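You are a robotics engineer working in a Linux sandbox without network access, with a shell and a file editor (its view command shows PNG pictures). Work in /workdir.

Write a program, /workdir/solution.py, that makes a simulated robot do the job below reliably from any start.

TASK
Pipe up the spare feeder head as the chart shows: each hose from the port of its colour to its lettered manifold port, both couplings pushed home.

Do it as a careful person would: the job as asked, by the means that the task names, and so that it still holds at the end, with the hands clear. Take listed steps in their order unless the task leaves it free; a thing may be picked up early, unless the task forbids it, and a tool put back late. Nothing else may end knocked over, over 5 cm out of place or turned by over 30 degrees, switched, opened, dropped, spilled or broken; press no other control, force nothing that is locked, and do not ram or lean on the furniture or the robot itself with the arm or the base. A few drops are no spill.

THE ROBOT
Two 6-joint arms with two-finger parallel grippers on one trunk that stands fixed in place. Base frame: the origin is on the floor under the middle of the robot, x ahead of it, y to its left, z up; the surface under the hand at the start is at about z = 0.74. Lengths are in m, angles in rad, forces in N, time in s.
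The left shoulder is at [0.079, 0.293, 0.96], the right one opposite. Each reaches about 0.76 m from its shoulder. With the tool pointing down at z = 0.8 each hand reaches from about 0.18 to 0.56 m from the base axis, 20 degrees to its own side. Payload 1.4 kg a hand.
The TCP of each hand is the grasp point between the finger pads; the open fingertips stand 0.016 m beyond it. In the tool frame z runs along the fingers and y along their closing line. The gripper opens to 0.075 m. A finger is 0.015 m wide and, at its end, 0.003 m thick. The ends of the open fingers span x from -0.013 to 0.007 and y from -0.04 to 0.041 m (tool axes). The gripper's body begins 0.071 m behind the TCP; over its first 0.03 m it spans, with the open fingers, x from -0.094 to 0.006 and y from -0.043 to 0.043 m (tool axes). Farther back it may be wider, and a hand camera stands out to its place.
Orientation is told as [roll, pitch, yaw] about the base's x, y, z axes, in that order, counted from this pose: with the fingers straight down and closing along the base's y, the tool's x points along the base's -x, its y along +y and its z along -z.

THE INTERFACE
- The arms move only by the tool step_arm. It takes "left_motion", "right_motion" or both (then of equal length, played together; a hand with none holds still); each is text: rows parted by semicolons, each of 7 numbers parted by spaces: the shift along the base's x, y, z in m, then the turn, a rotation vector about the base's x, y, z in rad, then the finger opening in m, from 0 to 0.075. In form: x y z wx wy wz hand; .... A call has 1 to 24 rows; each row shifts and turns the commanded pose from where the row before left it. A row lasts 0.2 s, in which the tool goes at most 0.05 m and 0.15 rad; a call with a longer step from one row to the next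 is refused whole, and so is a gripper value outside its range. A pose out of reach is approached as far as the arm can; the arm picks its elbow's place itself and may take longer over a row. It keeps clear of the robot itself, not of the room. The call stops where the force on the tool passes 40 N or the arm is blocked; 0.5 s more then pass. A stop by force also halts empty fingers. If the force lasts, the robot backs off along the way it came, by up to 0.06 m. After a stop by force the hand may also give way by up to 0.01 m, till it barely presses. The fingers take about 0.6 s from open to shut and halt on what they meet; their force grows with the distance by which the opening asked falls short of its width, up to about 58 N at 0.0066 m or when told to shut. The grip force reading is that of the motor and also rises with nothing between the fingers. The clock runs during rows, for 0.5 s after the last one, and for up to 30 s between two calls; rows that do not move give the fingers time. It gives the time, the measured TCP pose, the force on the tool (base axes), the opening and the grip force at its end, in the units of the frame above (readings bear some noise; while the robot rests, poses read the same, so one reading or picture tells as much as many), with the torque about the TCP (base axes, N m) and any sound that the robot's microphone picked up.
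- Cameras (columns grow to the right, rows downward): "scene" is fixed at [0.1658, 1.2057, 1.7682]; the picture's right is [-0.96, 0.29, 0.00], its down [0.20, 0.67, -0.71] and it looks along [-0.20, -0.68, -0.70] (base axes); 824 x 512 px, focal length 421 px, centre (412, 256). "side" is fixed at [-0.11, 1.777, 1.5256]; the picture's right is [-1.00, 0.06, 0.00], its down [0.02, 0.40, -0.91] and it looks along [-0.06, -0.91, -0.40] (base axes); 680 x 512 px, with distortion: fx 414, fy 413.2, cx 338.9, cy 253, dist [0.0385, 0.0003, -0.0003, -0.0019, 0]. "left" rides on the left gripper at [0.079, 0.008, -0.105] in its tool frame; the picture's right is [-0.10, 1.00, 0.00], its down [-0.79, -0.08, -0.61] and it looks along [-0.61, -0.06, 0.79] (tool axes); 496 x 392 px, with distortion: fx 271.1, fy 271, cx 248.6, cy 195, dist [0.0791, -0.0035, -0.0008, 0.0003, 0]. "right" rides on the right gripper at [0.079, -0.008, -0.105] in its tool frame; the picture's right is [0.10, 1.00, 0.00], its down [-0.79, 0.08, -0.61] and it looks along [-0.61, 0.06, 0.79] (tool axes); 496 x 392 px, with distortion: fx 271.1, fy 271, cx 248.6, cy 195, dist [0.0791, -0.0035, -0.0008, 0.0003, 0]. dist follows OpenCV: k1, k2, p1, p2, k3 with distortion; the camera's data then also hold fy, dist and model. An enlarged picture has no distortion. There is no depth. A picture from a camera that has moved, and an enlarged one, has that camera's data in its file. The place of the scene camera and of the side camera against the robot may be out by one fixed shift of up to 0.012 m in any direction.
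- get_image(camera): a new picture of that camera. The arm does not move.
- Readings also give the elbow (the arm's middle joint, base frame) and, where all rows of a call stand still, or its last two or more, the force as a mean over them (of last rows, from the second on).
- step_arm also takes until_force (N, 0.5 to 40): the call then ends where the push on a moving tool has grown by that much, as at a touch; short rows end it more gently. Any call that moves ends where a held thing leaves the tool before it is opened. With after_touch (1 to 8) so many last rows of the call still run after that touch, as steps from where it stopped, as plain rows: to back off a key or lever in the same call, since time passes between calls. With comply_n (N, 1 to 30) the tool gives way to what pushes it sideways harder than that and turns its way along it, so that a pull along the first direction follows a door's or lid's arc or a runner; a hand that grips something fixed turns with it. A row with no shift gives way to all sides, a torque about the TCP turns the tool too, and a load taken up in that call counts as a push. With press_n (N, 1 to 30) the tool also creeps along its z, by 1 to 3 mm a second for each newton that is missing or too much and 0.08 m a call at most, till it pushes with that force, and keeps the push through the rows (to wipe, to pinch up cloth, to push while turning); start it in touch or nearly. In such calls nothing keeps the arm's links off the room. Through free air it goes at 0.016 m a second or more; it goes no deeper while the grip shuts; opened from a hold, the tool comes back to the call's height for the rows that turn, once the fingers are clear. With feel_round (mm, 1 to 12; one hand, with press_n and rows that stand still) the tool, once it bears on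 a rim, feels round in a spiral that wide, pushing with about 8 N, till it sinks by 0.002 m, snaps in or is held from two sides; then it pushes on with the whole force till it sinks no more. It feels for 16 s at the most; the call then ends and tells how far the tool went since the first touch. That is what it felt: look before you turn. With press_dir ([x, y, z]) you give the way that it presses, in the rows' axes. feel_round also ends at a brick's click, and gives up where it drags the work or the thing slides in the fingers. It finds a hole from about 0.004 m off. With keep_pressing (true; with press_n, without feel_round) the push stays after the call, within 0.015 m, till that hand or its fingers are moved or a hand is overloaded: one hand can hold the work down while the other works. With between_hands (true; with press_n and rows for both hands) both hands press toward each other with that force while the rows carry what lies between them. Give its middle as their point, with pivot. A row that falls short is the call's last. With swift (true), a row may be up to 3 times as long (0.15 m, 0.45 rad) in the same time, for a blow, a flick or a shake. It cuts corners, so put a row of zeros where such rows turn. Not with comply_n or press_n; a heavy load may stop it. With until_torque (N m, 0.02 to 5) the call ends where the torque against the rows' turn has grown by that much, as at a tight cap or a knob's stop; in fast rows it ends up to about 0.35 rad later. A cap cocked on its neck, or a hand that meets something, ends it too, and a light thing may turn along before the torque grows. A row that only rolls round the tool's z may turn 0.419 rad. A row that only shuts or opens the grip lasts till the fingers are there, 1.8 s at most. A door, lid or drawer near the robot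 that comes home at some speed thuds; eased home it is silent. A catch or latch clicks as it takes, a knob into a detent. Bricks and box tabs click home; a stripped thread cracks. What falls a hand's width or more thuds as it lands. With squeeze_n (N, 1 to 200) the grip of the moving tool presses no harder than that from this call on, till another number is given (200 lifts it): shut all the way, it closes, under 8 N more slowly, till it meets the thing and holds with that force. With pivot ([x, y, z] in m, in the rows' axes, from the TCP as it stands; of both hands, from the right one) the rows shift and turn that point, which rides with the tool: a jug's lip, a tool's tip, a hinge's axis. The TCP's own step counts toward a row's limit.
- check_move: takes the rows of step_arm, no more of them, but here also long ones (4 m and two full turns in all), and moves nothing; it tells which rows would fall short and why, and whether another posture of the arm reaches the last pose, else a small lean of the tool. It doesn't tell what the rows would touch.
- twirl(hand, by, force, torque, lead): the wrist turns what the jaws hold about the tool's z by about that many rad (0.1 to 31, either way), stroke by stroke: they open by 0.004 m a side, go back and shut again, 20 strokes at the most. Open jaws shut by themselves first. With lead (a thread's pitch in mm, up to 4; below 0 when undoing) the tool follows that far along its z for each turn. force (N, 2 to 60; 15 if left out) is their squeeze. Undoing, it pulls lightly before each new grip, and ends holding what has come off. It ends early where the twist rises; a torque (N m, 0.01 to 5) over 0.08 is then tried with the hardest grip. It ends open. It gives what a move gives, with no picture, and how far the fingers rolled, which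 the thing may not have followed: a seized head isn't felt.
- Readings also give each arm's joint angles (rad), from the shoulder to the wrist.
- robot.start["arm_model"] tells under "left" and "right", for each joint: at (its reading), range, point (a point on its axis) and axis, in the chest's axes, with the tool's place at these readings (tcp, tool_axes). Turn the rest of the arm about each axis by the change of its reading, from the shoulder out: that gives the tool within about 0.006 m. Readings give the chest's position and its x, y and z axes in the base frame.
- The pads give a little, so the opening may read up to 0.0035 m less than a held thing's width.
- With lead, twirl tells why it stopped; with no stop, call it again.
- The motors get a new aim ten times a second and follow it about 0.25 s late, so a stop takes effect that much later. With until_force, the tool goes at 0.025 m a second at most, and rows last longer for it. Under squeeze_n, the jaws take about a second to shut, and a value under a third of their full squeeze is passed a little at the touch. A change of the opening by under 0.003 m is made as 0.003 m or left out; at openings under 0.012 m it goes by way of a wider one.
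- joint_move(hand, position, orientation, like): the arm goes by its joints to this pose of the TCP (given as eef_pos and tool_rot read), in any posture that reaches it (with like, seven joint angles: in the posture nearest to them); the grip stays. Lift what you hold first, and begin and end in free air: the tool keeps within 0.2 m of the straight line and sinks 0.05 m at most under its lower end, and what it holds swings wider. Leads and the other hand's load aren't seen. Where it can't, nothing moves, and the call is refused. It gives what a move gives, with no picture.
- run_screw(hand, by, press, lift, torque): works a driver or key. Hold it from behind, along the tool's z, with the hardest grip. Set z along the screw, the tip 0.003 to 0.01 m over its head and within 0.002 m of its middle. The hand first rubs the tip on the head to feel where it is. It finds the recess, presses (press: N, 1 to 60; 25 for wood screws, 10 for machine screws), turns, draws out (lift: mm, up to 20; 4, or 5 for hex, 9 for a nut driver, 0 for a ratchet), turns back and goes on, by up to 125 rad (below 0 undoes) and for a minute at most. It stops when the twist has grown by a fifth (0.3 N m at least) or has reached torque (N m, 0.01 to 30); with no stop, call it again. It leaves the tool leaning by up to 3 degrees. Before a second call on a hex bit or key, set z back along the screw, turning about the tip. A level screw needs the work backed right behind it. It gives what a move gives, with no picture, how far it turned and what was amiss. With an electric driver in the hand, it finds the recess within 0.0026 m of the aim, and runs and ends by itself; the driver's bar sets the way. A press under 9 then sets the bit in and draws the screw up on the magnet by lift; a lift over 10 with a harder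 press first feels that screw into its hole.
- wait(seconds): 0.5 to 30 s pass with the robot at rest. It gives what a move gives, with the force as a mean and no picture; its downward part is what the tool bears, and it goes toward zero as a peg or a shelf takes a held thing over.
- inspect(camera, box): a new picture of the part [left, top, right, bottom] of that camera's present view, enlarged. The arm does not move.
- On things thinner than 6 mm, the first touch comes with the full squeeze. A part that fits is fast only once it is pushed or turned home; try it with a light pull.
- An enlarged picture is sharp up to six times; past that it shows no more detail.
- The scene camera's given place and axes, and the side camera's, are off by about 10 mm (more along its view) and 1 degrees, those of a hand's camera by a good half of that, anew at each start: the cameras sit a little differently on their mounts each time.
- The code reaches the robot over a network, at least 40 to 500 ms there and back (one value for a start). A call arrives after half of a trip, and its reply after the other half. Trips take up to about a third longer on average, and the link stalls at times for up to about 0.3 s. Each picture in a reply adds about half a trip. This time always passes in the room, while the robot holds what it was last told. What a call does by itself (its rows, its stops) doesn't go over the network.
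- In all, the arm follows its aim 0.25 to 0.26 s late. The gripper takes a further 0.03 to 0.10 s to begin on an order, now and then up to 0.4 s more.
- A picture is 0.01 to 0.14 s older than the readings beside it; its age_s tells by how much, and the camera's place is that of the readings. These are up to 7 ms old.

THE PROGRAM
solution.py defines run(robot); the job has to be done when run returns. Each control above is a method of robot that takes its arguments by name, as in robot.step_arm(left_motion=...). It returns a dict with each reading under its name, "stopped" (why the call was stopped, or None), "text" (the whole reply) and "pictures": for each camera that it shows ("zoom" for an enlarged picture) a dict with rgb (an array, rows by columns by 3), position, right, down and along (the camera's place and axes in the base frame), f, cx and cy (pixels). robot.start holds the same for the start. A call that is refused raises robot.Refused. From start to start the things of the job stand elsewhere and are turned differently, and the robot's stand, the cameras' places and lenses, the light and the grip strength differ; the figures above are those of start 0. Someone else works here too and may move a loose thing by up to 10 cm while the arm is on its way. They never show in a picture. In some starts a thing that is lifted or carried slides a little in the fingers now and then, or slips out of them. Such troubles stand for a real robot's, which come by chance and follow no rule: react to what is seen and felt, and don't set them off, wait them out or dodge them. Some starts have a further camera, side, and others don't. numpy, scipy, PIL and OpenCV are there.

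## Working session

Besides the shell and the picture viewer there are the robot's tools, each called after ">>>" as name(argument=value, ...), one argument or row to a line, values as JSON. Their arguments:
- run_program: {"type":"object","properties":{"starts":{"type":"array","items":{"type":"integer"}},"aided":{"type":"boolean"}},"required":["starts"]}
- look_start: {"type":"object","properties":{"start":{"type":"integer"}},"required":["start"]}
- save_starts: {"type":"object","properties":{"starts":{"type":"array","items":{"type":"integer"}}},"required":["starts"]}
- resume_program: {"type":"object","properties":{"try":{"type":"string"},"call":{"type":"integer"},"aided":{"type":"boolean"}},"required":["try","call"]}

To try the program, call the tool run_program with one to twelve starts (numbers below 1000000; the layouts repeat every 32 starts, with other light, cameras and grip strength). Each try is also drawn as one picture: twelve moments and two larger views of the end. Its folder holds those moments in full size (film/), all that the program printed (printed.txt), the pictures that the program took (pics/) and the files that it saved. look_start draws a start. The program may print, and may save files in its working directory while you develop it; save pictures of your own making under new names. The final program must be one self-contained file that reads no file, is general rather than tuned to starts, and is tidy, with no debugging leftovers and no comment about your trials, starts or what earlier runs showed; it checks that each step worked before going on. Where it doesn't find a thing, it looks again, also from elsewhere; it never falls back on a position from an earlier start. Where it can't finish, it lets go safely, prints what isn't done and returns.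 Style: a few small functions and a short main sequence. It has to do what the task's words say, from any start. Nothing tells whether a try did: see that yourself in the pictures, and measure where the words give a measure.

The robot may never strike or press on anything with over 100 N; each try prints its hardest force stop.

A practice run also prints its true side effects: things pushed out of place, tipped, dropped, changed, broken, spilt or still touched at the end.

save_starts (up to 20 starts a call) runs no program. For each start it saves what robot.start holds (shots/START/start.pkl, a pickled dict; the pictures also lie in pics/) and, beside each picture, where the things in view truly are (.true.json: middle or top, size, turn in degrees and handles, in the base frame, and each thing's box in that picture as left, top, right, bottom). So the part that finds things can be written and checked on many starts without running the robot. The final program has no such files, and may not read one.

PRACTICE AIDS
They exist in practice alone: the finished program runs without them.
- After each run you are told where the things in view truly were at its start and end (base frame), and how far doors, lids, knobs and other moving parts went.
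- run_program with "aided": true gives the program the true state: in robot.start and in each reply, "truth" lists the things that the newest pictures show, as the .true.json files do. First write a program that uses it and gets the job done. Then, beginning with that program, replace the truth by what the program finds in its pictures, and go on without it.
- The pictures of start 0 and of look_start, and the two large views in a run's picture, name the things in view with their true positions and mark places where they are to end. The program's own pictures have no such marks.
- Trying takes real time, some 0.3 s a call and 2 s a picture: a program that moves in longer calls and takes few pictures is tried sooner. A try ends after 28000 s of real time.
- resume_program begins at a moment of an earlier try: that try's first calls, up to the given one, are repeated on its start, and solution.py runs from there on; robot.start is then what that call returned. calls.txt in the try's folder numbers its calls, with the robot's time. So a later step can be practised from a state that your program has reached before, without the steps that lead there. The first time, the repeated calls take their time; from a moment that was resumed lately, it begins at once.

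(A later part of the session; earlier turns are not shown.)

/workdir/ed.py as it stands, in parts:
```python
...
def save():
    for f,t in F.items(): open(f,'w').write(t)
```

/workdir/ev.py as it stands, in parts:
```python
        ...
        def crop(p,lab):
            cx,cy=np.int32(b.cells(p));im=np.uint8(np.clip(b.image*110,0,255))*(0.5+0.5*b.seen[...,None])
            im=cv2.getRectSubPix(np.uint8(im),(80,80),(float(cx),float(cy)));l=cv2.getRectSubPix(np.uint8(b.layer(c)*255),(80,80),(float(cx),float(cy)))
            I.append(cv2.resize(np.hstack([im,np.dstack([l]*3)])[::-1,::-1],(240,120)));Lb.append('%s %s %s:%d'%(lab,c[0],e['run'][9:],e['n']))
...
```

View /workdir/v/b.png

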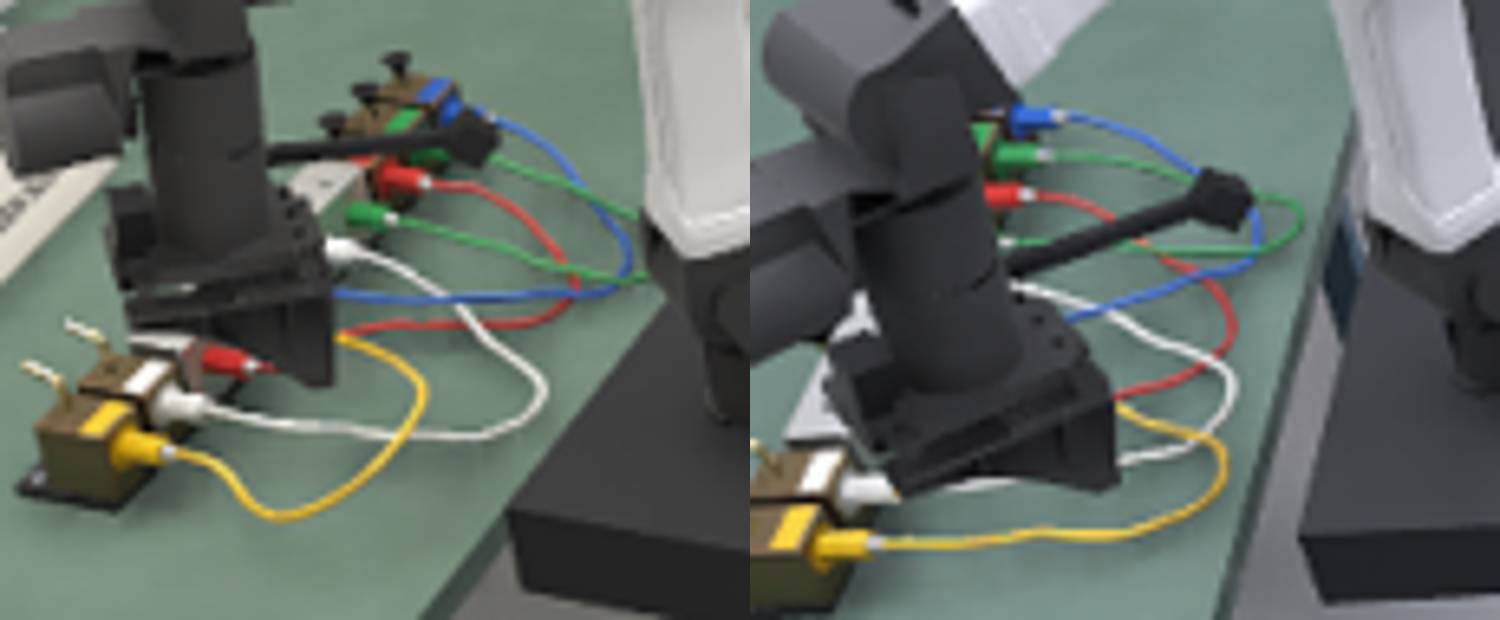

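View /workdir/v/a.png

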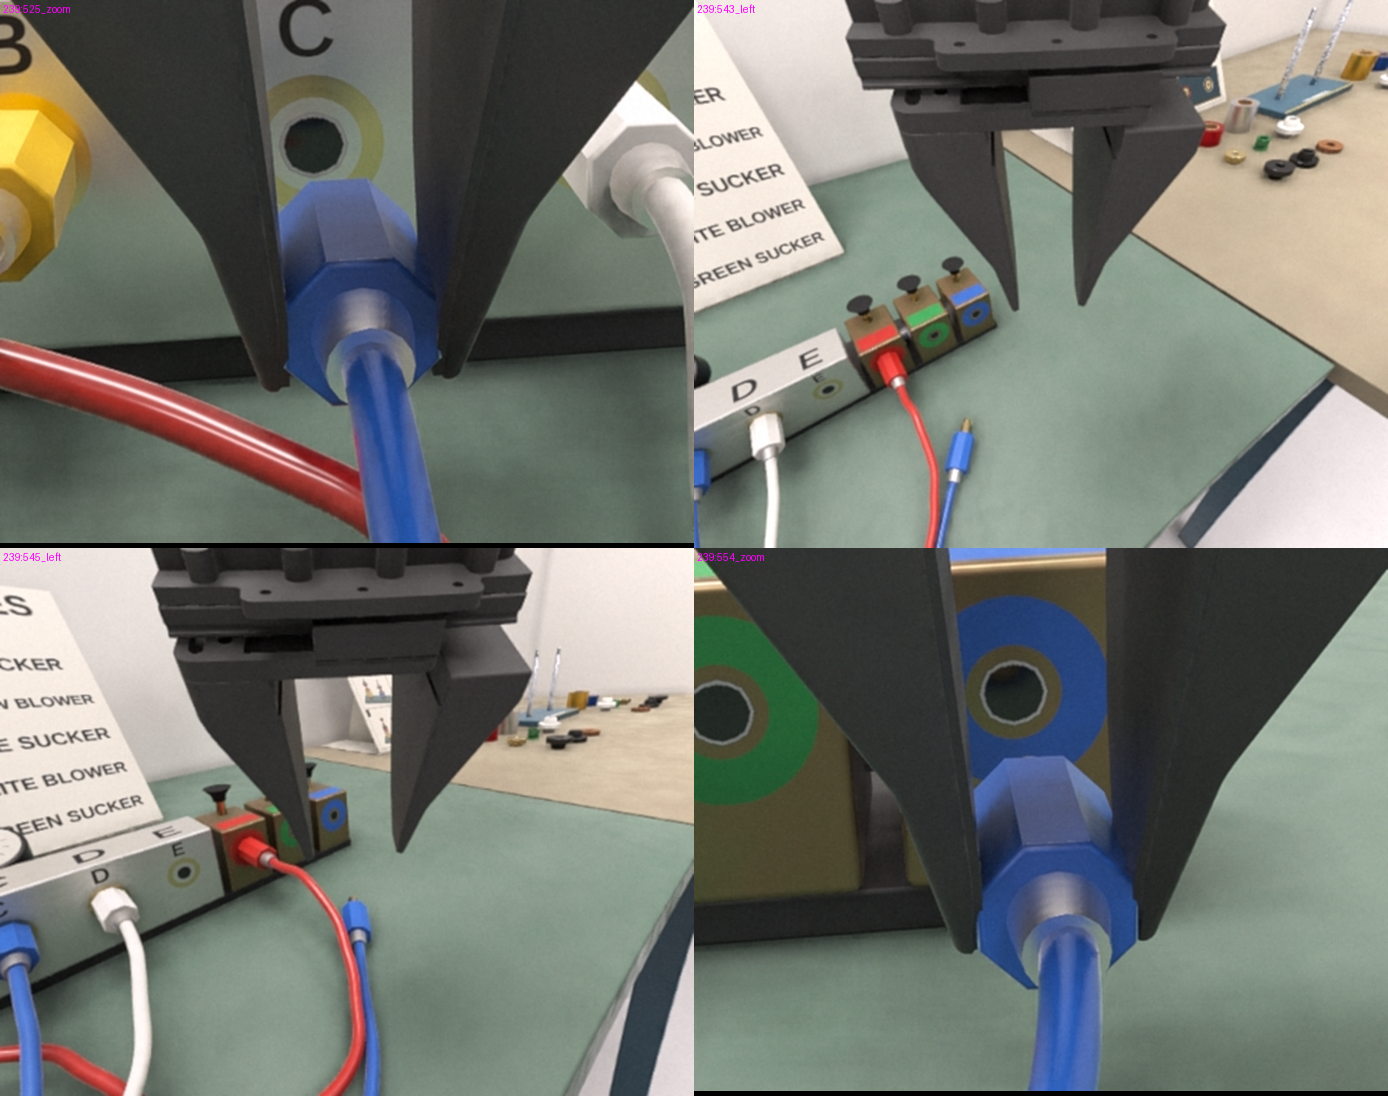

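```bash
cd /workdir; md5sum solution.py; grep -nE "^\s*#" solution.py | cut -c1-150; grep -niE "trial|\bstart [0-9]|earlier|debug|todo|print\(" solution.py; tail -32 solution.py; grep -n -A16 "def carry_end" solution.py; grep -n -A14 "def line_up" solution.py | head -30
```

```text
4f883ff6cc0df93f933c4799872c2f23  solution.py
20:# ---------------------------------------------------------------- geometry (of single poses or arrays of them)
90:# ---------------------------------------------------------------- arms and cameras
95:# How much each joint gives, unseen by its reading, for each metre that the hand reaches out from it.
279:# ---------------------------------------------------------------- colours
281:# Hue in degrees and saturation of each colour, after dividing by the bench's own colour.
309:# ---------------------------------------------------------------- the head, and calibration on it
311:# The head's frame has its origin in the middle manifold port, x into the ports and y to the left.
391:# The corners of the open fingertips that stand out farthest in the hand's picture, in tool axes.
425:    # Views of the ports: y along the head, distance, yaw, tilt, roll.
557:# ---------------------------------------------------------------- shapes, and fitting them to pictures
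559:# A coupling's frame has its origin in the shoulder that meets the port, and x along the stem.
565:# Boxes in the head's frame: the base plate, the port blocks, and the gauge and nozzles on them.
637:# ---------------------------------------------------------------- what lies on the bench
639:# How deep the bench is in front of the ports.
642:# A loose end of a hose: the coupling's pose, and points 6 mm apart along the hose from there.
645:# Points round the middle of a lying coupling in mm, and how much its colour counts at them.
832:# ---------------------------------------------------------------- where and how to take hold
834:# A place to take hold of: its pose, with x toward the coupling's tip; how far behind the shoulder it is; the side to
835:# which the hose curls behind it (1 is left); and the coupling's pose in its frame.
837:# A way to take hold: the tool's pose, the shift from which it comes down, and whether the hold is fit for plugging.
954:        # Coming down on a coupling from its freer side nudges a hose that lies close by out of the way.
974:# ---------------------------------------------------------------- where and how to lay a hose down
992:    # Ahead of the last pose and aside of it, height, and how far the fingers are raised and turned outward.
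1054:    # A hose that keeps giving trouble may be kinked, and come down straight behind the hand or on its other side.
1074:# ---------------------------------------------------------------- handling a hose
1078:# The forces that enter a coupling into its port, and those that snap it home.
1157:    # The lower finger of a leaning hand rises as it shuts, and the hand has to follow it down.
1164:    # If the bench is higher than was thought, what was seen on it lies nearer the camera.
1239:    # The picture is taken after a step forward, so that the joints' play lies as it will at the port.
1265:        # Fingers that are far forward on the coupling would meet the port before it is home.
1287:# ---------------------------------------------------------------- the job
1291:    # Places to look at, in the head's frame.
1553:        print("Stopped:", trouble)
1556:    print("Not done: the hoses " + ", ".join(job.undone()) if job.undone() else "All five hoses are piped up.")
        return [colour for colour, pair in self.pairs.items() if set(pair) - self.bench.plugged]

    def pipe_up(self):
        """Connect hose after hose; one that doesn't get done is tried again after the others."""
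        setbacks = dict.fromkeys(self.pairs, 0)
        for _ in range(14):
            colour = min(self.undone(), key=setbacks.get, default=None)
            if colour is None or setbacks[colour] == 3:
                return
            self.connect(colour)
            setbacks[colour] += colour in self.undone()
            if self.popped() or not self.undone():
                self.secure()


def withdraw(arm):
    """Put down anything that is still held, and move the hand clear."""
    if holds(arm):
        put_down(arm)
    arm.park()


def run(robot):
    job = Job([Arm(robot, "left"), Arm(robot, "right")])
    try:
        job.prepare()
        job.pipe_up()
    except (Failure, robot.Refused) as trouble:
        print("Stopped:", trouble)
    for arm in job.arms:
        withdraw(arm)
    print("Not done: the hoses " + ", ".join(job.undone()) if job.undone() else "All five hoses are piped up.")
1194:def carry_end(grasp, goal):
1195-    """Draw the loose end of a plugged hose from under what lies on its tip, and carry it over the others to this pose.
1196-
1197-    False if it is caught on the way.
1198-    """
1199-    arm = grasp.arm
1200-    drawn = shifted(arm.pose, UP * 0.02 - 0.03 * (arm.pose @ np.linalg.inv(hold_of(grasp)))[:3, 0])
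1201-    over = [shifted(pose, UP * (BENCH + 0.13 - pose[2, 3])) for pose in (drawn, goal)]
1202-    return arm.move(*arm.route(drawn, *over), goal, pace=0.03, until_force=10)
1203-
1204-
1205-def hold_in_picture(shot):
1206-    """The tool's pose in the held coupling's frame; None if the coupling doesn't sit fit for plugging."""
1207-    guesses = [shot.tool @ np.linalg.inv(frame(HOLD[:3, 3] + UP * rise, about(LEFT, pitch) @ HOLD[:3, :3]))
1208-               @ frame(axes=about(AHEAD, roll))
1209-               for rise, pitch in ((-0.002, 0), (0.003, 0), (-0.005, -12)) for roll in (0, -9, 9, -18, 18)]
1210-    couplings, fits = zip(*(fit_edges(shot, guess, HELD_EDGES, [3, 0.7, 2, 3, 4, 1]) for guess in guesses))
1237:def line_up(arm, port, hold, offset):
1238-    """Bring the held coupling's tip to the port's mouth. Gives the port and the hold as they were seen, or None."""
1239-    # The picture is taken after a step forward, so that the joints' play lies as it will at the port.
1240-    if not arm.move(before(port, 0.066, hold), before(port, 0.046, hold), pace=0.008) or arm.width < 0.012:
1241-        return None
1242-    shot = arm.zoom(place(port, -AHEAD * 0.05), 66)
1243-    hold = hold_in_picture(shot)
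1244-    if hold is None:
1245-        return None
1246-    seen, fit = fit_edges(shot, port, PORT_EDGES, [1.5, 2, 2, 0, 0, 0])
1247-    port = seen if fit > 0.6 else port
1248-    aim = port @ frame(offset - AHEAD * 0.004)
1249-    arm.move(before(aim, STEM + 0.006, hold), pace=0.008)
1250-    for _ in range(4):
1251-        arm.move(before(aim, STEM, hold), pace=0.003)
```

>>> run_program(
  starts=[248,249,250,251,252,253,254,255,256,257],
)

```text
start 248: the program ran to its end; ended at 1208 s after 556 calls; force stops 0; side effects: none; picture: runs/048_start248/film.png
truly, at the start (base frame, m): green hose middle [0.352, 0.561, 0.744]; green coupling middle [0.481, 0.534, 0.748], turned -126.0 degrees; green coupling middle [0.446, 0.486, 0.748], turned -126.0 degrees; red hose middle [0.531, 0.355, 0.747]; red coupling middle [0.639, 0.3, 0.748], turned -122.0 degrees; red coupling middle [0.607, 0.249, 0.748], turned -122.0 degrees; blue hose middle [0.697, 0.208, 0.767]; blue coupling middle [0.668, 0.088, 0.749], turned 150.0 degrees; blue coupling middle [0.616, 0.118, 0.749], turned 150.0 degrees; yellow hose middle [0.508, -0.201, 0.744]; yellow coupling middle [0.626, -0.15, 0.748], turned -80.0 degrees; yellow coupling middle [0.636, -0.209, 0.748], turned -80.0 degrees; white hose middle [0.4, -0.361, 0.744]; white coupling middle [0.494, -0.275, 0.748], turned -61.0 degrees; white coupling middle [0.523, -0.327, 0.748], turned -61.0 degrees; end cone middle [0.483, -0.655, 0.751], turned -90.0 degrees
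truly, at the end (base frame, m): green hose middle [0.346, -0.03, 0.767]; green coupling middle [0.467, 0.033, 0.78], turned -90.0 degrees; green coupling middle [0.467, -0.062, 0.78], turned -90.0 degrees; red hose middle [0.358, 0.105, 0.762]; red coupling middle [0.467, 0.212, 0.78], turned -89.0 degrees; red coupling middle [0.467, -0.017, 0.78], turned -90.0 degrees; blue hose middle [0.357, 0.006, 0.769]; blue coupling middle [0.467, 0.123, 0.78], turned -90.0 degrees; blue coupling middle [0.467, -0.107, 0.779], turned -90.0 degrees; yellow hose middle [0.347, 0.238, 0.762]; yellow coupling middle [0.467, 0.308, 0.78], turned -90.0 degrees; white hose middle [0.35, 0.171, 0.761]; white coupling middle [0.467, 0.262, 0.78], turned -89.0 degrees; white coupling middle [0.467, 0.078, 0.78], turned -90.0 degrees; jogger pad middle [0.323, 0.635, 0.751], turned 0.0 degrees; thumb nut middle [0.388, 0.596, 0.748], turned -89.0 degrees
All five hoses are piped up.

start 249: the program ran to its end; ended at 1247 s after 564 calls; force stops 0; side effects: none; picture: runs/048_start249/film.png
truly, at the start (base frame, m): green hose middle [0.479, 0.445, 0.744]; green coupling middle [0.572, 0.532, 0.748], turned -61.0 degrees; green coupling middle [0.602, 0.48, 0.748], turned -60.0 degrees; red hose middle [0.361, 0.444, 0.745]; red coupling middle [0.496, 0.454, 0.749], turned -100.0 degrees; red coupling middle [0.462, 0.358, 0.748], turned -115.0 degrees; blue hose middle [0.618, 0.246, 0.744]; blue coupling middle [0.645, 0.121, 0.748], turned 178.0 degrees; blue coupling middle [0.585, 0.122, 0.748], turned 178.0 degrees; yellow hose middle [0.338, -0.154, 0.744]; yellow coupling middle [0.466, -0.153, 0.748], turned -103.0 degrees; yellow coupling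 middle [0.452, -0.211, 0.748], turned -103.0 degrees; white hose middle [0.534, -0.326, 0.744]; white coupling middle [0.639, -0.253, 0.748], turned -69.0 degrees; white coupling middle [0.66, -0.309, 0.748], turned -69.0 degrees; end cone middle [0.483, -0.655, 0.751], turned -90.0 degrees
truly, at the end (base frame, m): green hose middle [0.346, -0.019, 0.762]; green coupling middle [0.467, 0.033, 0.78], turned -90.0 degrees; green coupling middle [0.467, -0.062, 0.78], turned -90.0 degrees; red hose middle [0.357, 0.099, 0.76]; red coupling middle [0.467, 0.212, 0.78], turned -89.0 degrees; red coupling middle [0.467, -0.017, 0.78], turned -90.0 degrees; blue hose middle [0.357, 0.009, 0.762]; blue coupling middle [0.467, 0.123, 0.78], turned -90.0 degrees; blue coupling middle [0.467, -0.107, 0.78], turned -90.0 degrees; yellow hose middle [0.347, 0.238, 0.762]; yellow coupling middle [0.467, 0.308, 0.78], turned -90.0 degrees; yellow coupling middle [0.467, 0.168, 0.78], turned -90.0 degrees; white hose middle [0.351, 0.171, 0.761]; white coupling middle [0.467, 0.263, 0.78], turned -90.0 degrees; white coupling middle [0.467, 0.078, 0.78], turned -90.0 degrees; jogger pad middle [0.323, 0.635, 0.751], turned 0.0 degrees
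All five hoses are piped up.

start 250: the program ran to its end; ended at 1087 s after 468 calls; force stops 0; side effects: none; picture: runs/048_start250/film.png
truly, at the start (base frame, m): green hose middle [0.594, 0.549, 0.75]; green coupling middle [0.715, 0.582, 0.748], turned -87.0 degrees; green coupling middle [0.718, 0.522, 0.748], turned -87.0 degrees; red hose middle [0.46, 0.619, 0.744]; red coupling middle [0.584, 0.59, 0.748], turned -117.0 degrees; red coupling middle [0.557, 0.537, 0.748], turned -117.0 degrees; blue hose middle [0.649, 0.253, 0.744]; blue coupling middle [0.696, 0.134, 0.748], turned -172.0 degrees; blue coupling middle [0.636, 0.126, 0.748], turned -172.0 degrees; yellow hose middle [0.518, -0.011, 0.744]; yellow coupling middle [0.645, 0.014, 0.748], turned -95.0 degrees; yellow coupling middle [0.64, -0.046, 0.748], turned -95.0 degrees; white hose middle [0.408, -0.117, 0.744]; white coupling middle [0.535, -0.108, 0.748], turned -100.0 degrees; white coupling middle [0.525, -0.167, 0.748], turned -100.0 degrees; end cone middle [0.533, -0.505, 0.751], turned -90.0 degrees
truly, at the end (base frame, m): green hose middle [0.396, 0.139, 0.765]; green coupling middle [0.517, 0.182, 0.78], turned -90.0 degrees; green coupling middle [0.517, 0.088, 0.78], turned -90.0 degrees; red hose middle [0.407, 0.248, 0.761]; red coupling middle [0.517, 0.362, 0.78], turned -89.0 degrees; red coupling middle [0.517, 0.133, 0.78], turned -90.0 degrees; blue hose middle [0.406, 0.157, 0.764]; blue coupling middle [0.517, 0.272, 0.78], turned -89.0 degrees; blue coupling middle [0.517, 0.043, 0.78], turned -91.0 degrees; yellow hose middle [0.397, 0.382, 0.762]; yellow coupling middle [0.517, 0.457, 0.78], turned -89.0 degrees;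 yellow coupling middle [0.517, 0.317, 0.78], turned -90.0 degrees; white hose middle [0.401, 0.319, 0.761]; white coupling middle [0.517, 0.412, 0.78], turned -89.0 degrees; white coupling middle [0.517, 0.228, 0.78], turned -90.0 degrees; end cone middle [0.533, -0.505, 0.751], turned -90.0 degrees
All five hoses are piped up.

start 251: the program ran to its end; ended at 1252 s after 513 calls; force stops 0; side effects: none; picture: runs/048_start251/film.png
truly, at the start (base frame, m): green hose middle [0.472, 0.478, 0.744]; green coupling middle [0.593, 0.525, 0.748], turned -82.0 degrees; green coupling middle [0.597, 0.465, 0.748], turned -82.0 degrees; red hose middle [0.333, 0.463, 0.746]; red coupling middle [0.459, 0.425, 0.749], turned -120.0 degrees; red coupling middle [0.411, 0.362, 0.748], turned -128.0 degrees; blue hose middle [0.605, 0.124, 0.744]; blue coupling middle [0.643, 0.002, 0.748], turned -176.0 degrees; blue coupling middle [0.583, -0.002, 0.748], turned -176.0 degrees; yellow hose middle [0.441, -0.189, 0.744]; yellow coupling middle [0.568, -0.176, 0.748], turned -98.0 degrees; yellow coupling middle [0.56, -0.235, 0.748], turned -98.0 degrees; white hose middle [0.432, -0.316, 0.744]; white coupling middle [0.556, -0.284, 0.748], turned -89.0 degrees; white coupling middle [0.556, -0.344, 0.748], turned -89.0 degrees; jogger pad middle [0.323, 0.635, 0.751], turned 0.0 degrees
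truly, at the end (base frame, m): green hose middle [0.345, -0.013, 0.762]; green coupling middle [0.467, 0.033, 0.78], turned -90.0 degrees; green coupling middle [0.467, -0.062, 0.779], turned -90.0 degrees; red hose middle [0.357, 0.1, 0.76]; red coupling middle [0.467, -0.017, 0.78], turned -91.0 degrees; blue hose middle [0.356, 0.006, 0.765]; blue coupling middle [0.467, 0.122, 0.78], turned -89.0 degrees; blue coupling middle [0.467, -0.107, 0.779], turned -90.0 degrees; yellow hose middle [0.346, 0.238, 0.762]; yellow coupling middle [0.467, 0.307, 0.78], turned -89.0 degrees; yellow coupling middle [0.467, 0.168, 0.78], turned -90.0 degrees; white hose middle [0.35, 0.17, 0.761]; white coupling middle [0.467, 0.262, 0.78], turned -89.0 degrees; white coupling middle [0.467, 0.078, 0.78], turned -91.0 degrees; jogger pad middle [0.323, 0.635, 0.751], turned 0.0 degrees; thumb nut middle [0.388, 0.596, 0.748], turned -90.0 degrees
All five hoses are piped up.

start 252: the program ran to its end; ended at 1694 s after 731 calls; force stops 0; side effects: none; picture: runs/048_start252/film.png
truly, at the start (base frame, m): green hose middle [0.566, 0.482, 0.744]; green coupling middle [0.658, 0.57, 0.748], turned -60.0 degrees; green coupling middle [0.688, 0.518, 0.748], turned -60.0 degrees; red hose middle [0.495, 0.43, 0.748]; red coupling middle [0.617, 0.408, 0.748], turned -108.0 degrees; red coupling middle [0.598, 0.351, 0.749], turned -108.0 degrees; blue hose middle [0.645, 0.243, 0.744]; blue coupling middle [0.644, 0.115, 0.748], turned 166.0 degrees; blue coupling middle [0.586, 0.13, 0.748], turned 166.0 degrees; yellow hose middle [0.397, -0.106, 0.745]; yellow coupling middle [0.525, -0.125, 0.748], turned -111.0 degrees; yellow coupling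 middle [0.495, -0.187, 0.749], turned -116.0 degrees; white hose middle [0.509, -0.188, 0.744]; white coupling middle [0.636, -0.203, 0.748], turned -111.0 degrees; white coupling middle [0.615, -0.26, 0.748], turned -111.0 degrees; jogger pad middle [0.323, 0.685, 0.751], turned 0.0 degrees
truly, at the end (base frame, m): green hose middle [0.345, 0.043, 0.763]; green coupling middle [0.467, 0.083, 0.78], turned -90.0 degrees; green coupling middle [0.467, -0.012, 0.78], turned -90.0 degrees; red hose middle [0.357, 0.153, 0.764]; red coupling middle [0.467, 0.262, 0.78], turned -89.0 degrees; red coupling middle [0.467, 0.033, 0.78], turned -90.0 degrees; blue hose middle [0.356, 0.057, 0.766]; blue coupling middle [0.467, 0.172, 0.78], turned -89.0 degrees; blue coupling middle [0.467, -0.057, 0.78], turned -90.0 degrees; yellow hose middle [0.347, 0.287, 0.767]; yellow coupling middle [0.467, 0.218, 0.78], turned 90.0 degrees; yellow coupling middle [0.467, 0.358, 0.78], turned 90.0 degrees; white hose middle [0.35, 0.22, 0.762]; white coupling middle [0.467, 0.312, 0.78], turned -89.0 degrees; white coupling middle [0.467, 0.128, 0.78], turned -90.0 degrees; jogger pad middle [0.323, 0.685, 0.751], turned 0.0 degrees
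All five hoses are piped up.

start 253: the program ran to its end; ended at 1164 s after 510 calls; force stops 0; side effects: none; picture: runs/048_start253/film.png
truly, at the start (base frame, m): green hose middle [0.556, 0.549, 0.744]; green coupling middle [0.684, 0.553, 0.748], turned -102.0 degrees; green coupling middle [0.671, 0.494, 0.748], turned -102.0 degrees; red hose middle [0.531, 0.466, 0.744]; red coupling middle [0.657, 0.446, 0.748], turned -113.0 degrees; red coupling middle [0.633, 0.39, 0.748], turned -113.0 degrees; blue hose middle [0.615, 0.184, 0.744]; blue coupling middle [0.639, 0.059, 0.748], turned 177.0 degrees; blue coupling middle [0.579, 0.062, 0.748], turned 177.0 degrees; yellow hose middle [0.526, -0.118, 0.749]; yellow coupling middle [0.599, -0.01, 0.749], turned -52.0 degrees; yellow coupling middle [0.636, -0.058, 0.748], turned -52.0 degrees; white hose middle [0.516, -0.172, 0.744]; white coupling middle [0.637, -0.132, 0.748], turned -86.0 degrees; white coupling middle [0.641, -0.192, 0.748], turned -86.0 degrees; jogger pad middle [0.323, 0.685, 0.751], turned 0.0 degrees
truly, at the end (base frame, m): green hose middle [0.346, 0.034, 0.761]; green coupling middle [0.467, 0.082, 0.78], turned -90.0 degrees; green coupling middle [0.467, -0.012, 0.78], turned -90.0 degrees; red hose middle [0.357, 0.148, 0.76]; red coupling middle [0.467, 0.262, 0.78], turned -90.0 degrees; red coupling middle [0.467, 0.033, 0.78], turned -90.0 degrees; blue hose middle [0.356, 0.057, 0.764]; blue coupling middle [0.467, 0.172, 0.78], turned -89.0 degrees; blue coupling middle [0.467, -0.057, 0.78], turned -90.0 degrees; yellow hose middle [0.347, 0.281, 0.766]; yellow coupling middle [0.467, 0.357, 0.78], turned -90.0 degrees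; yellow coupling middle [0.467, 0.217, 0.78], turned -90.0 degrees; white hose middle [0.351, 0.22, 0.761]; white coupling middle [0.467, 0.312, 0.78], turned -90.0 degrees; white coupling middle [0.467, 0.128, 0.78], turned -90.0 degrees; jogger pad middle [0.323, 0.685, 0.751], turned 0.0 degrees
All five hoses are piped up.

start 254: the program ran to its end; ended at 1098 s after 478 calls; force stops 0; side effects: none; picture: runs/048_start254/film.png
truly, at the start (base frame, m): green hose middle [0.539, 0.528, 0.749]; green coupling middle [0.649, 0.583, 0.748], turned -72.0 degrees; green coupling middle [0.668, 0.526, 0.748], turned -72.0 degrees; red hose middle [0.452, 0.614, 0.744]; red coupling middle [0.576, 0.587, 0.748], turned -116.0 degrees; red coupling middle [0.55, 0.533, 0.748], turned -116.0 degrees; blue hose middle [0.589, 0.272, 0.744]; blue coupling middle [0.652, 0.179, 0.748], turned -140.0 degrees; blue coupling middle [0.606, 0.141, 0.748], turned -141.0 degrees; yellow hose middle [0.527, 0.043, 0.77]; yellow coupling middle [0.645, 0.055, 0.749], turned -103.0 degrees; yellow coupling middle [0.639, -0.009, 0.751], turned -102.0 degrees; white hose middle [0.403, -0.097, 0.744]; white coupling middle [0.529, -0.115, 0.748], turned -112.0 degrees; white coupling middle [0.507, -0.171, 0.748], turned -112.0 degrees; end cone middle [0.483, -0.505, 0.751], turned -90.0 degrees
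truly, at the end (base frame, m): green hose middle [0.346, 0.146, 0.766]; green coupling middle [0.467, 0.182, 0.78], turned -90.0 degrees; green coupling middle [0.467, 0.087, 0.78], turned -90.0 degrees; red hose middle [0.357, 0.249, 0.761]; red coupling middle [0.467, 0.362, 0.78], turned -89.0 degrees; red coupling middle [0.467, 0.133, 0.78], turned -90.0 degrees; blue hose middle [0.359, 0.146, 0.765]; blue coupling middle [0.467, 0.043, 0.78], turned 90.0 degrees; blue coupling middle [0.467, 0.272, 0.78], turned 91.0 degrees; yellow hose middle [0.346, 0.397, 0.782]; yellow coupling middle [0.467, 0.457, 0.78], turned -90.0 degrees; yellow coupling middle [0.467, 0.317, 0.78], turned -90.0 degrees; white hose middle [0.35, 0.32, 0.763]; white coupling middle [0.467, 0.412, 0.78], turned -90.0 degrees; white coupling middle [0.467, 0.228, 0.78], turned -90.0 degrees; end cone middle [0.483, -0.505, 0.751], turned -90.0 degrees
All five hoses are piped up.

start 255: the program ran to its end; ended at 3078 s after 1318 calls; force stops 0; side effects: none; picture: runs/048_start255/film.png
truly, at the start (base frame, m): green hose middle [0.55, 0.588, 0.744]; green coupling middle [0.678, 0.61, 0.748], turned -99.0 degrees; green coupling middle [0.668, 0.55, 0.748], turned -99.0 degrees; red hose middle [0.529, 0.323, 0.813]; red coupling middle [0.596, 0.381, 0.749], turned -73.0 degrees; red coupling middle [0.614, 0.323, 0.748], turned -73.0 degrees; blue hose middle [0.645, 0.24, 0.744]; blue coupling middle [0.66, 0.111, 0.748], turned 174.0 degrees; blue coupling middle [0.601, 0.122, 0.748], turned 174.0 degrees; yellow hose middle [0.541, -0.102, 0.749]; yellow coupling middle [0.612, 0.008, 0.748], turned -53.0 degrees; yellow coupling middle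 [0.648, -0.04, 0.748], turned -53.0 degrees; white hose middle [0.555, -0.184, 0.744]; white coupling middle [0.679, -0.213, 0.748], turned -117.0 degrees; white coupling middle [0.652, -0.267, 0.748], turned -117.0 degrees; jogger pad middle [0.323, 0.685, 0.751], turned 0.0 degrees
truly, at the end (base frame, m): green hose middle [0.346, 0.026, 0.762]; green coupling middle [0.467, 0.083, 0.78], turned -90.0 degrees; green coupling middle [0.467, -0.012, 0.78], turned -90.0 degrees; red hose middle [0.383, 0.14, 0.795]; red coupling middle [0.467, 0.033, 0.78], turned 74.0 degrees; red coupling middle [0.467, 0.262, 0.78], turned -89.0 degrees; blue hose middle [0.356, 0.057, 0.762]; blue coupling middle [0.467, 0.173, 0.78], turned -89.0 degrees; blue coupling middle [0.467, -0.057, 0.78], turned -90.0 degrees; yellow hose middle [0.347, 0.279, 0.766]; yellow coupling middle [0.467, 0.358, 0.78], turned -90.0 degrees; yellow coupling middle [0.467, 0.218, 0.78], turned -90.0 degrees; white hose middle [0.351, 0.22, 0.76]; white coupling middle [0.467, 0.313, 0.78], turned -90.0 degrees; white coupling middle [0.467, 0.128, 0.78], turned -90.0 degrees; jogger pad middle [0.323, 0.685, 0.751], turned 0.0 degrees
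All five hoses are piped up.

start 256: the program ran to its end; ended at 1493 s after 639 calls; force stops 0; side effects: none; picture: runs/048_start256/film.png
truly, at the start (base frame, m): green hose middle [0.326, 0.572, 0.744]; green coupling middle [0.452, 0.591, 0.748], turned -95.0 degrees; green coupling middle [0.447, 0.532, 0.748], turned -95.0 degrees; red hose middle [0.51, 0.416, 0.744]; red coupling middle [0.629, 0.417, 0.748], turned -92.0 degrees; red coupling middle [0.627, 0.357, 0.748], turned -92.0 degrees; blue hose middle [0.667, 0.249, 0.744]; blue coupling middle [0.695, 0.125, 0.748], turned 179.0 degrees; blue coupling middle [0.635, 0.126, 0.748], turned 179.0 degrees; yellow hose middle [0.525, -0.093, 0.747]; yellow coupling middle [0.64, -0.045, 0.748], turned -123.0 degrees; yellow coupling middle [0.607, -0.096, 0.749], turned -123.0 degrees; white hose middle [0.567, -0.11, 0.752]; white coupling middle [0.68, -0.112, 0.748], turned -106.0 degrees; white coupling middle [0.664, -0.169, 0.748], turned -106.0 degrees; end cone middle [0.483, -0.605, 0.751], turned -90.0 degrees
truly, at the end (base frame, m): green hose middle [0.345, 0.036, 0.762]; green coupling middle [0.467, 0.083, 0.78], turned -90.0 degrees; green coupling middle [0.467, -0.012, 0.78], turned -90.0 degrees; red hose middle [0.36, 0.158, 0.76]; red coupling middle [0.467, 0.262, 0.78], turned -89.0 degrees; red coupling middle [0.467, 0.033, 0.78], turned -91.0 degrees; blue hose middle [0.356, 0.057, 0.762]; blue coupling middle [0.467, 0.173, 0.78], turned -90.0 degrees; blue coupling middle [0.467, -0.057, 0.78], turned -90.0 degrees; yellow hose middle [0.367, 0.245, 0.771]; yellow coupling middle [0.467, 0.358, 0.78], turned -90.0 degrees; yellow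 coupling middle [0.467, 0.218, 0.78], turned -90.0 degrees; white hose middle [0.358, 0.226, 0.762]; white coupling middle [0.467, 0.313, 0.78], turned -90.0 degrees; white coupling middle [0.467, 0.128, 0.78], turned -90.0 degrees; jogger pad middle [0.323, 0.685, 0.751], turned 0.0 degrees
All five hoses are piped up.

start 257: the program ran to its end; ended at 1208 s after 550 calls; force stops 0; side effects: none; picture: runs/048_start257/film.png
truly, at the start (base frame, m): green hose middle [0.45, 0.487, 0.744]; green coupling middle [0.546, 0.571, 0.748], turned -63.0 degrees; green coupling middle [0.573, 0.518, 0.748], turned -63.0 degrees; red hose middle [0.528, 0.528, 0.752]; red coupling middle [0.646, 0.506, 0.748], turned -107.0 degrees; red coupling middle [0.629, 0.448, 0.748], turned -106.0 degrees; blue hose middle [0.646, 0.142, 0.744]; blue coupling middle [0.652, 0.014, 0.748], turned 169.0 degrees; blue coupling middle [0.593, 0.026, 0.748], turned 169.0 degrees; yellow hose middle [0.489, -0.157, 0.744]; yellow coupling middle [0.612, -0.122, 0.748], turned -88.0 degrees; yellow coupling middle [0.614, -0.182, 0.748], turned -88.0 degrees; white hose middle [0.323, -0.264, 0.744]; white coupling middle [0.447, -0.234, 0.748], turned -90.0 degrees; white coupling middle [0.447, -0.294, 0.748], turned -90.0 degrees; jogger pad middle [0.323, 0.685, 0.751], turned 0.0 degrees
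truly, at the end (base frame, m): green hose middle [0.344, 0.036, 0.766]; green coupling middle [0.467, 0.082, 0.78], turned -89.0 degrees; green coupling middle [0.467, -0.013, 0.78], turned -90.0 degrees; red hose middle [0.358, 0.158, 0.762]; red coupling middle [0.467, 0.262, 0.78], turned -89.0 degrees; red coupling middle [0.467, 0.033, 0.78], turned -90.0 degrees; blue hose middle [0.356, 0.057, 0.763]; blue coupling middle [0.467, 0.172, 0.78], turned -89.0 degrees; blue coupling middle [0.467, -0.057, 0.78], turned -90.0 degrees; yellow hose middle [0.347, 0.286, 0.763]; yellow coupling middle [0.467, 0.357, 0.78], turned -90.0 degrees; yellow coupling middle [0.467, 0.217, 0.78], turned -90.0 degrees; white hose middle [0.351, 0.219, 0.761]; white coupling middle [0.467, 0.312, 0.78], turned -89.0 degrees; white coupling middle [0.467, 0.127, 0.78], turned -90.0 degrees; jogger pad middle [0.323, 0.685, 0.751], turned 0.0 degrees
All five hoses are piped up.
```

```bash
cd /workdir; md5sum solution.py; python -c "
from PIL import Image
import glob
o=Image.new('RGB',(1500,420))
for i,s in enumerate((248,251,255)):
    im=Image.open(sorted(glob.glob('runs/048_start%d/film/*.png'%s))[-1]); w,h=im.size
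    o.paste(im.crop((int(w*.19),int(h*.40),int(w*.37),int(h*.64))).resize((500,420),Image.BICUBIC),(500*i,0))
o.save('v/b.png')"
```

```text
4f883ff6cc0df93f933c4799872c2f23  solution.py
```

View /workdir/v/b.png

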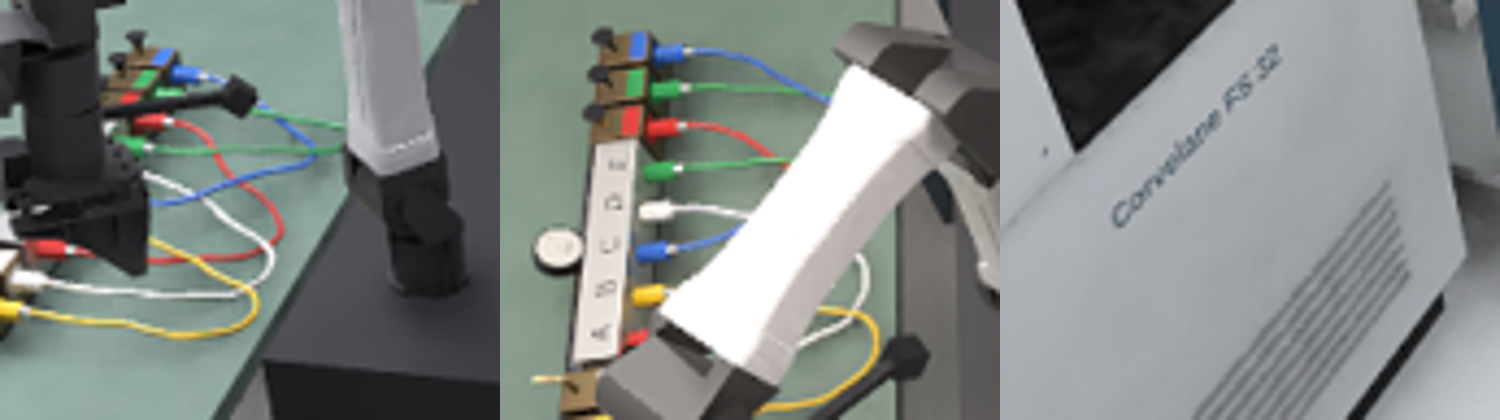

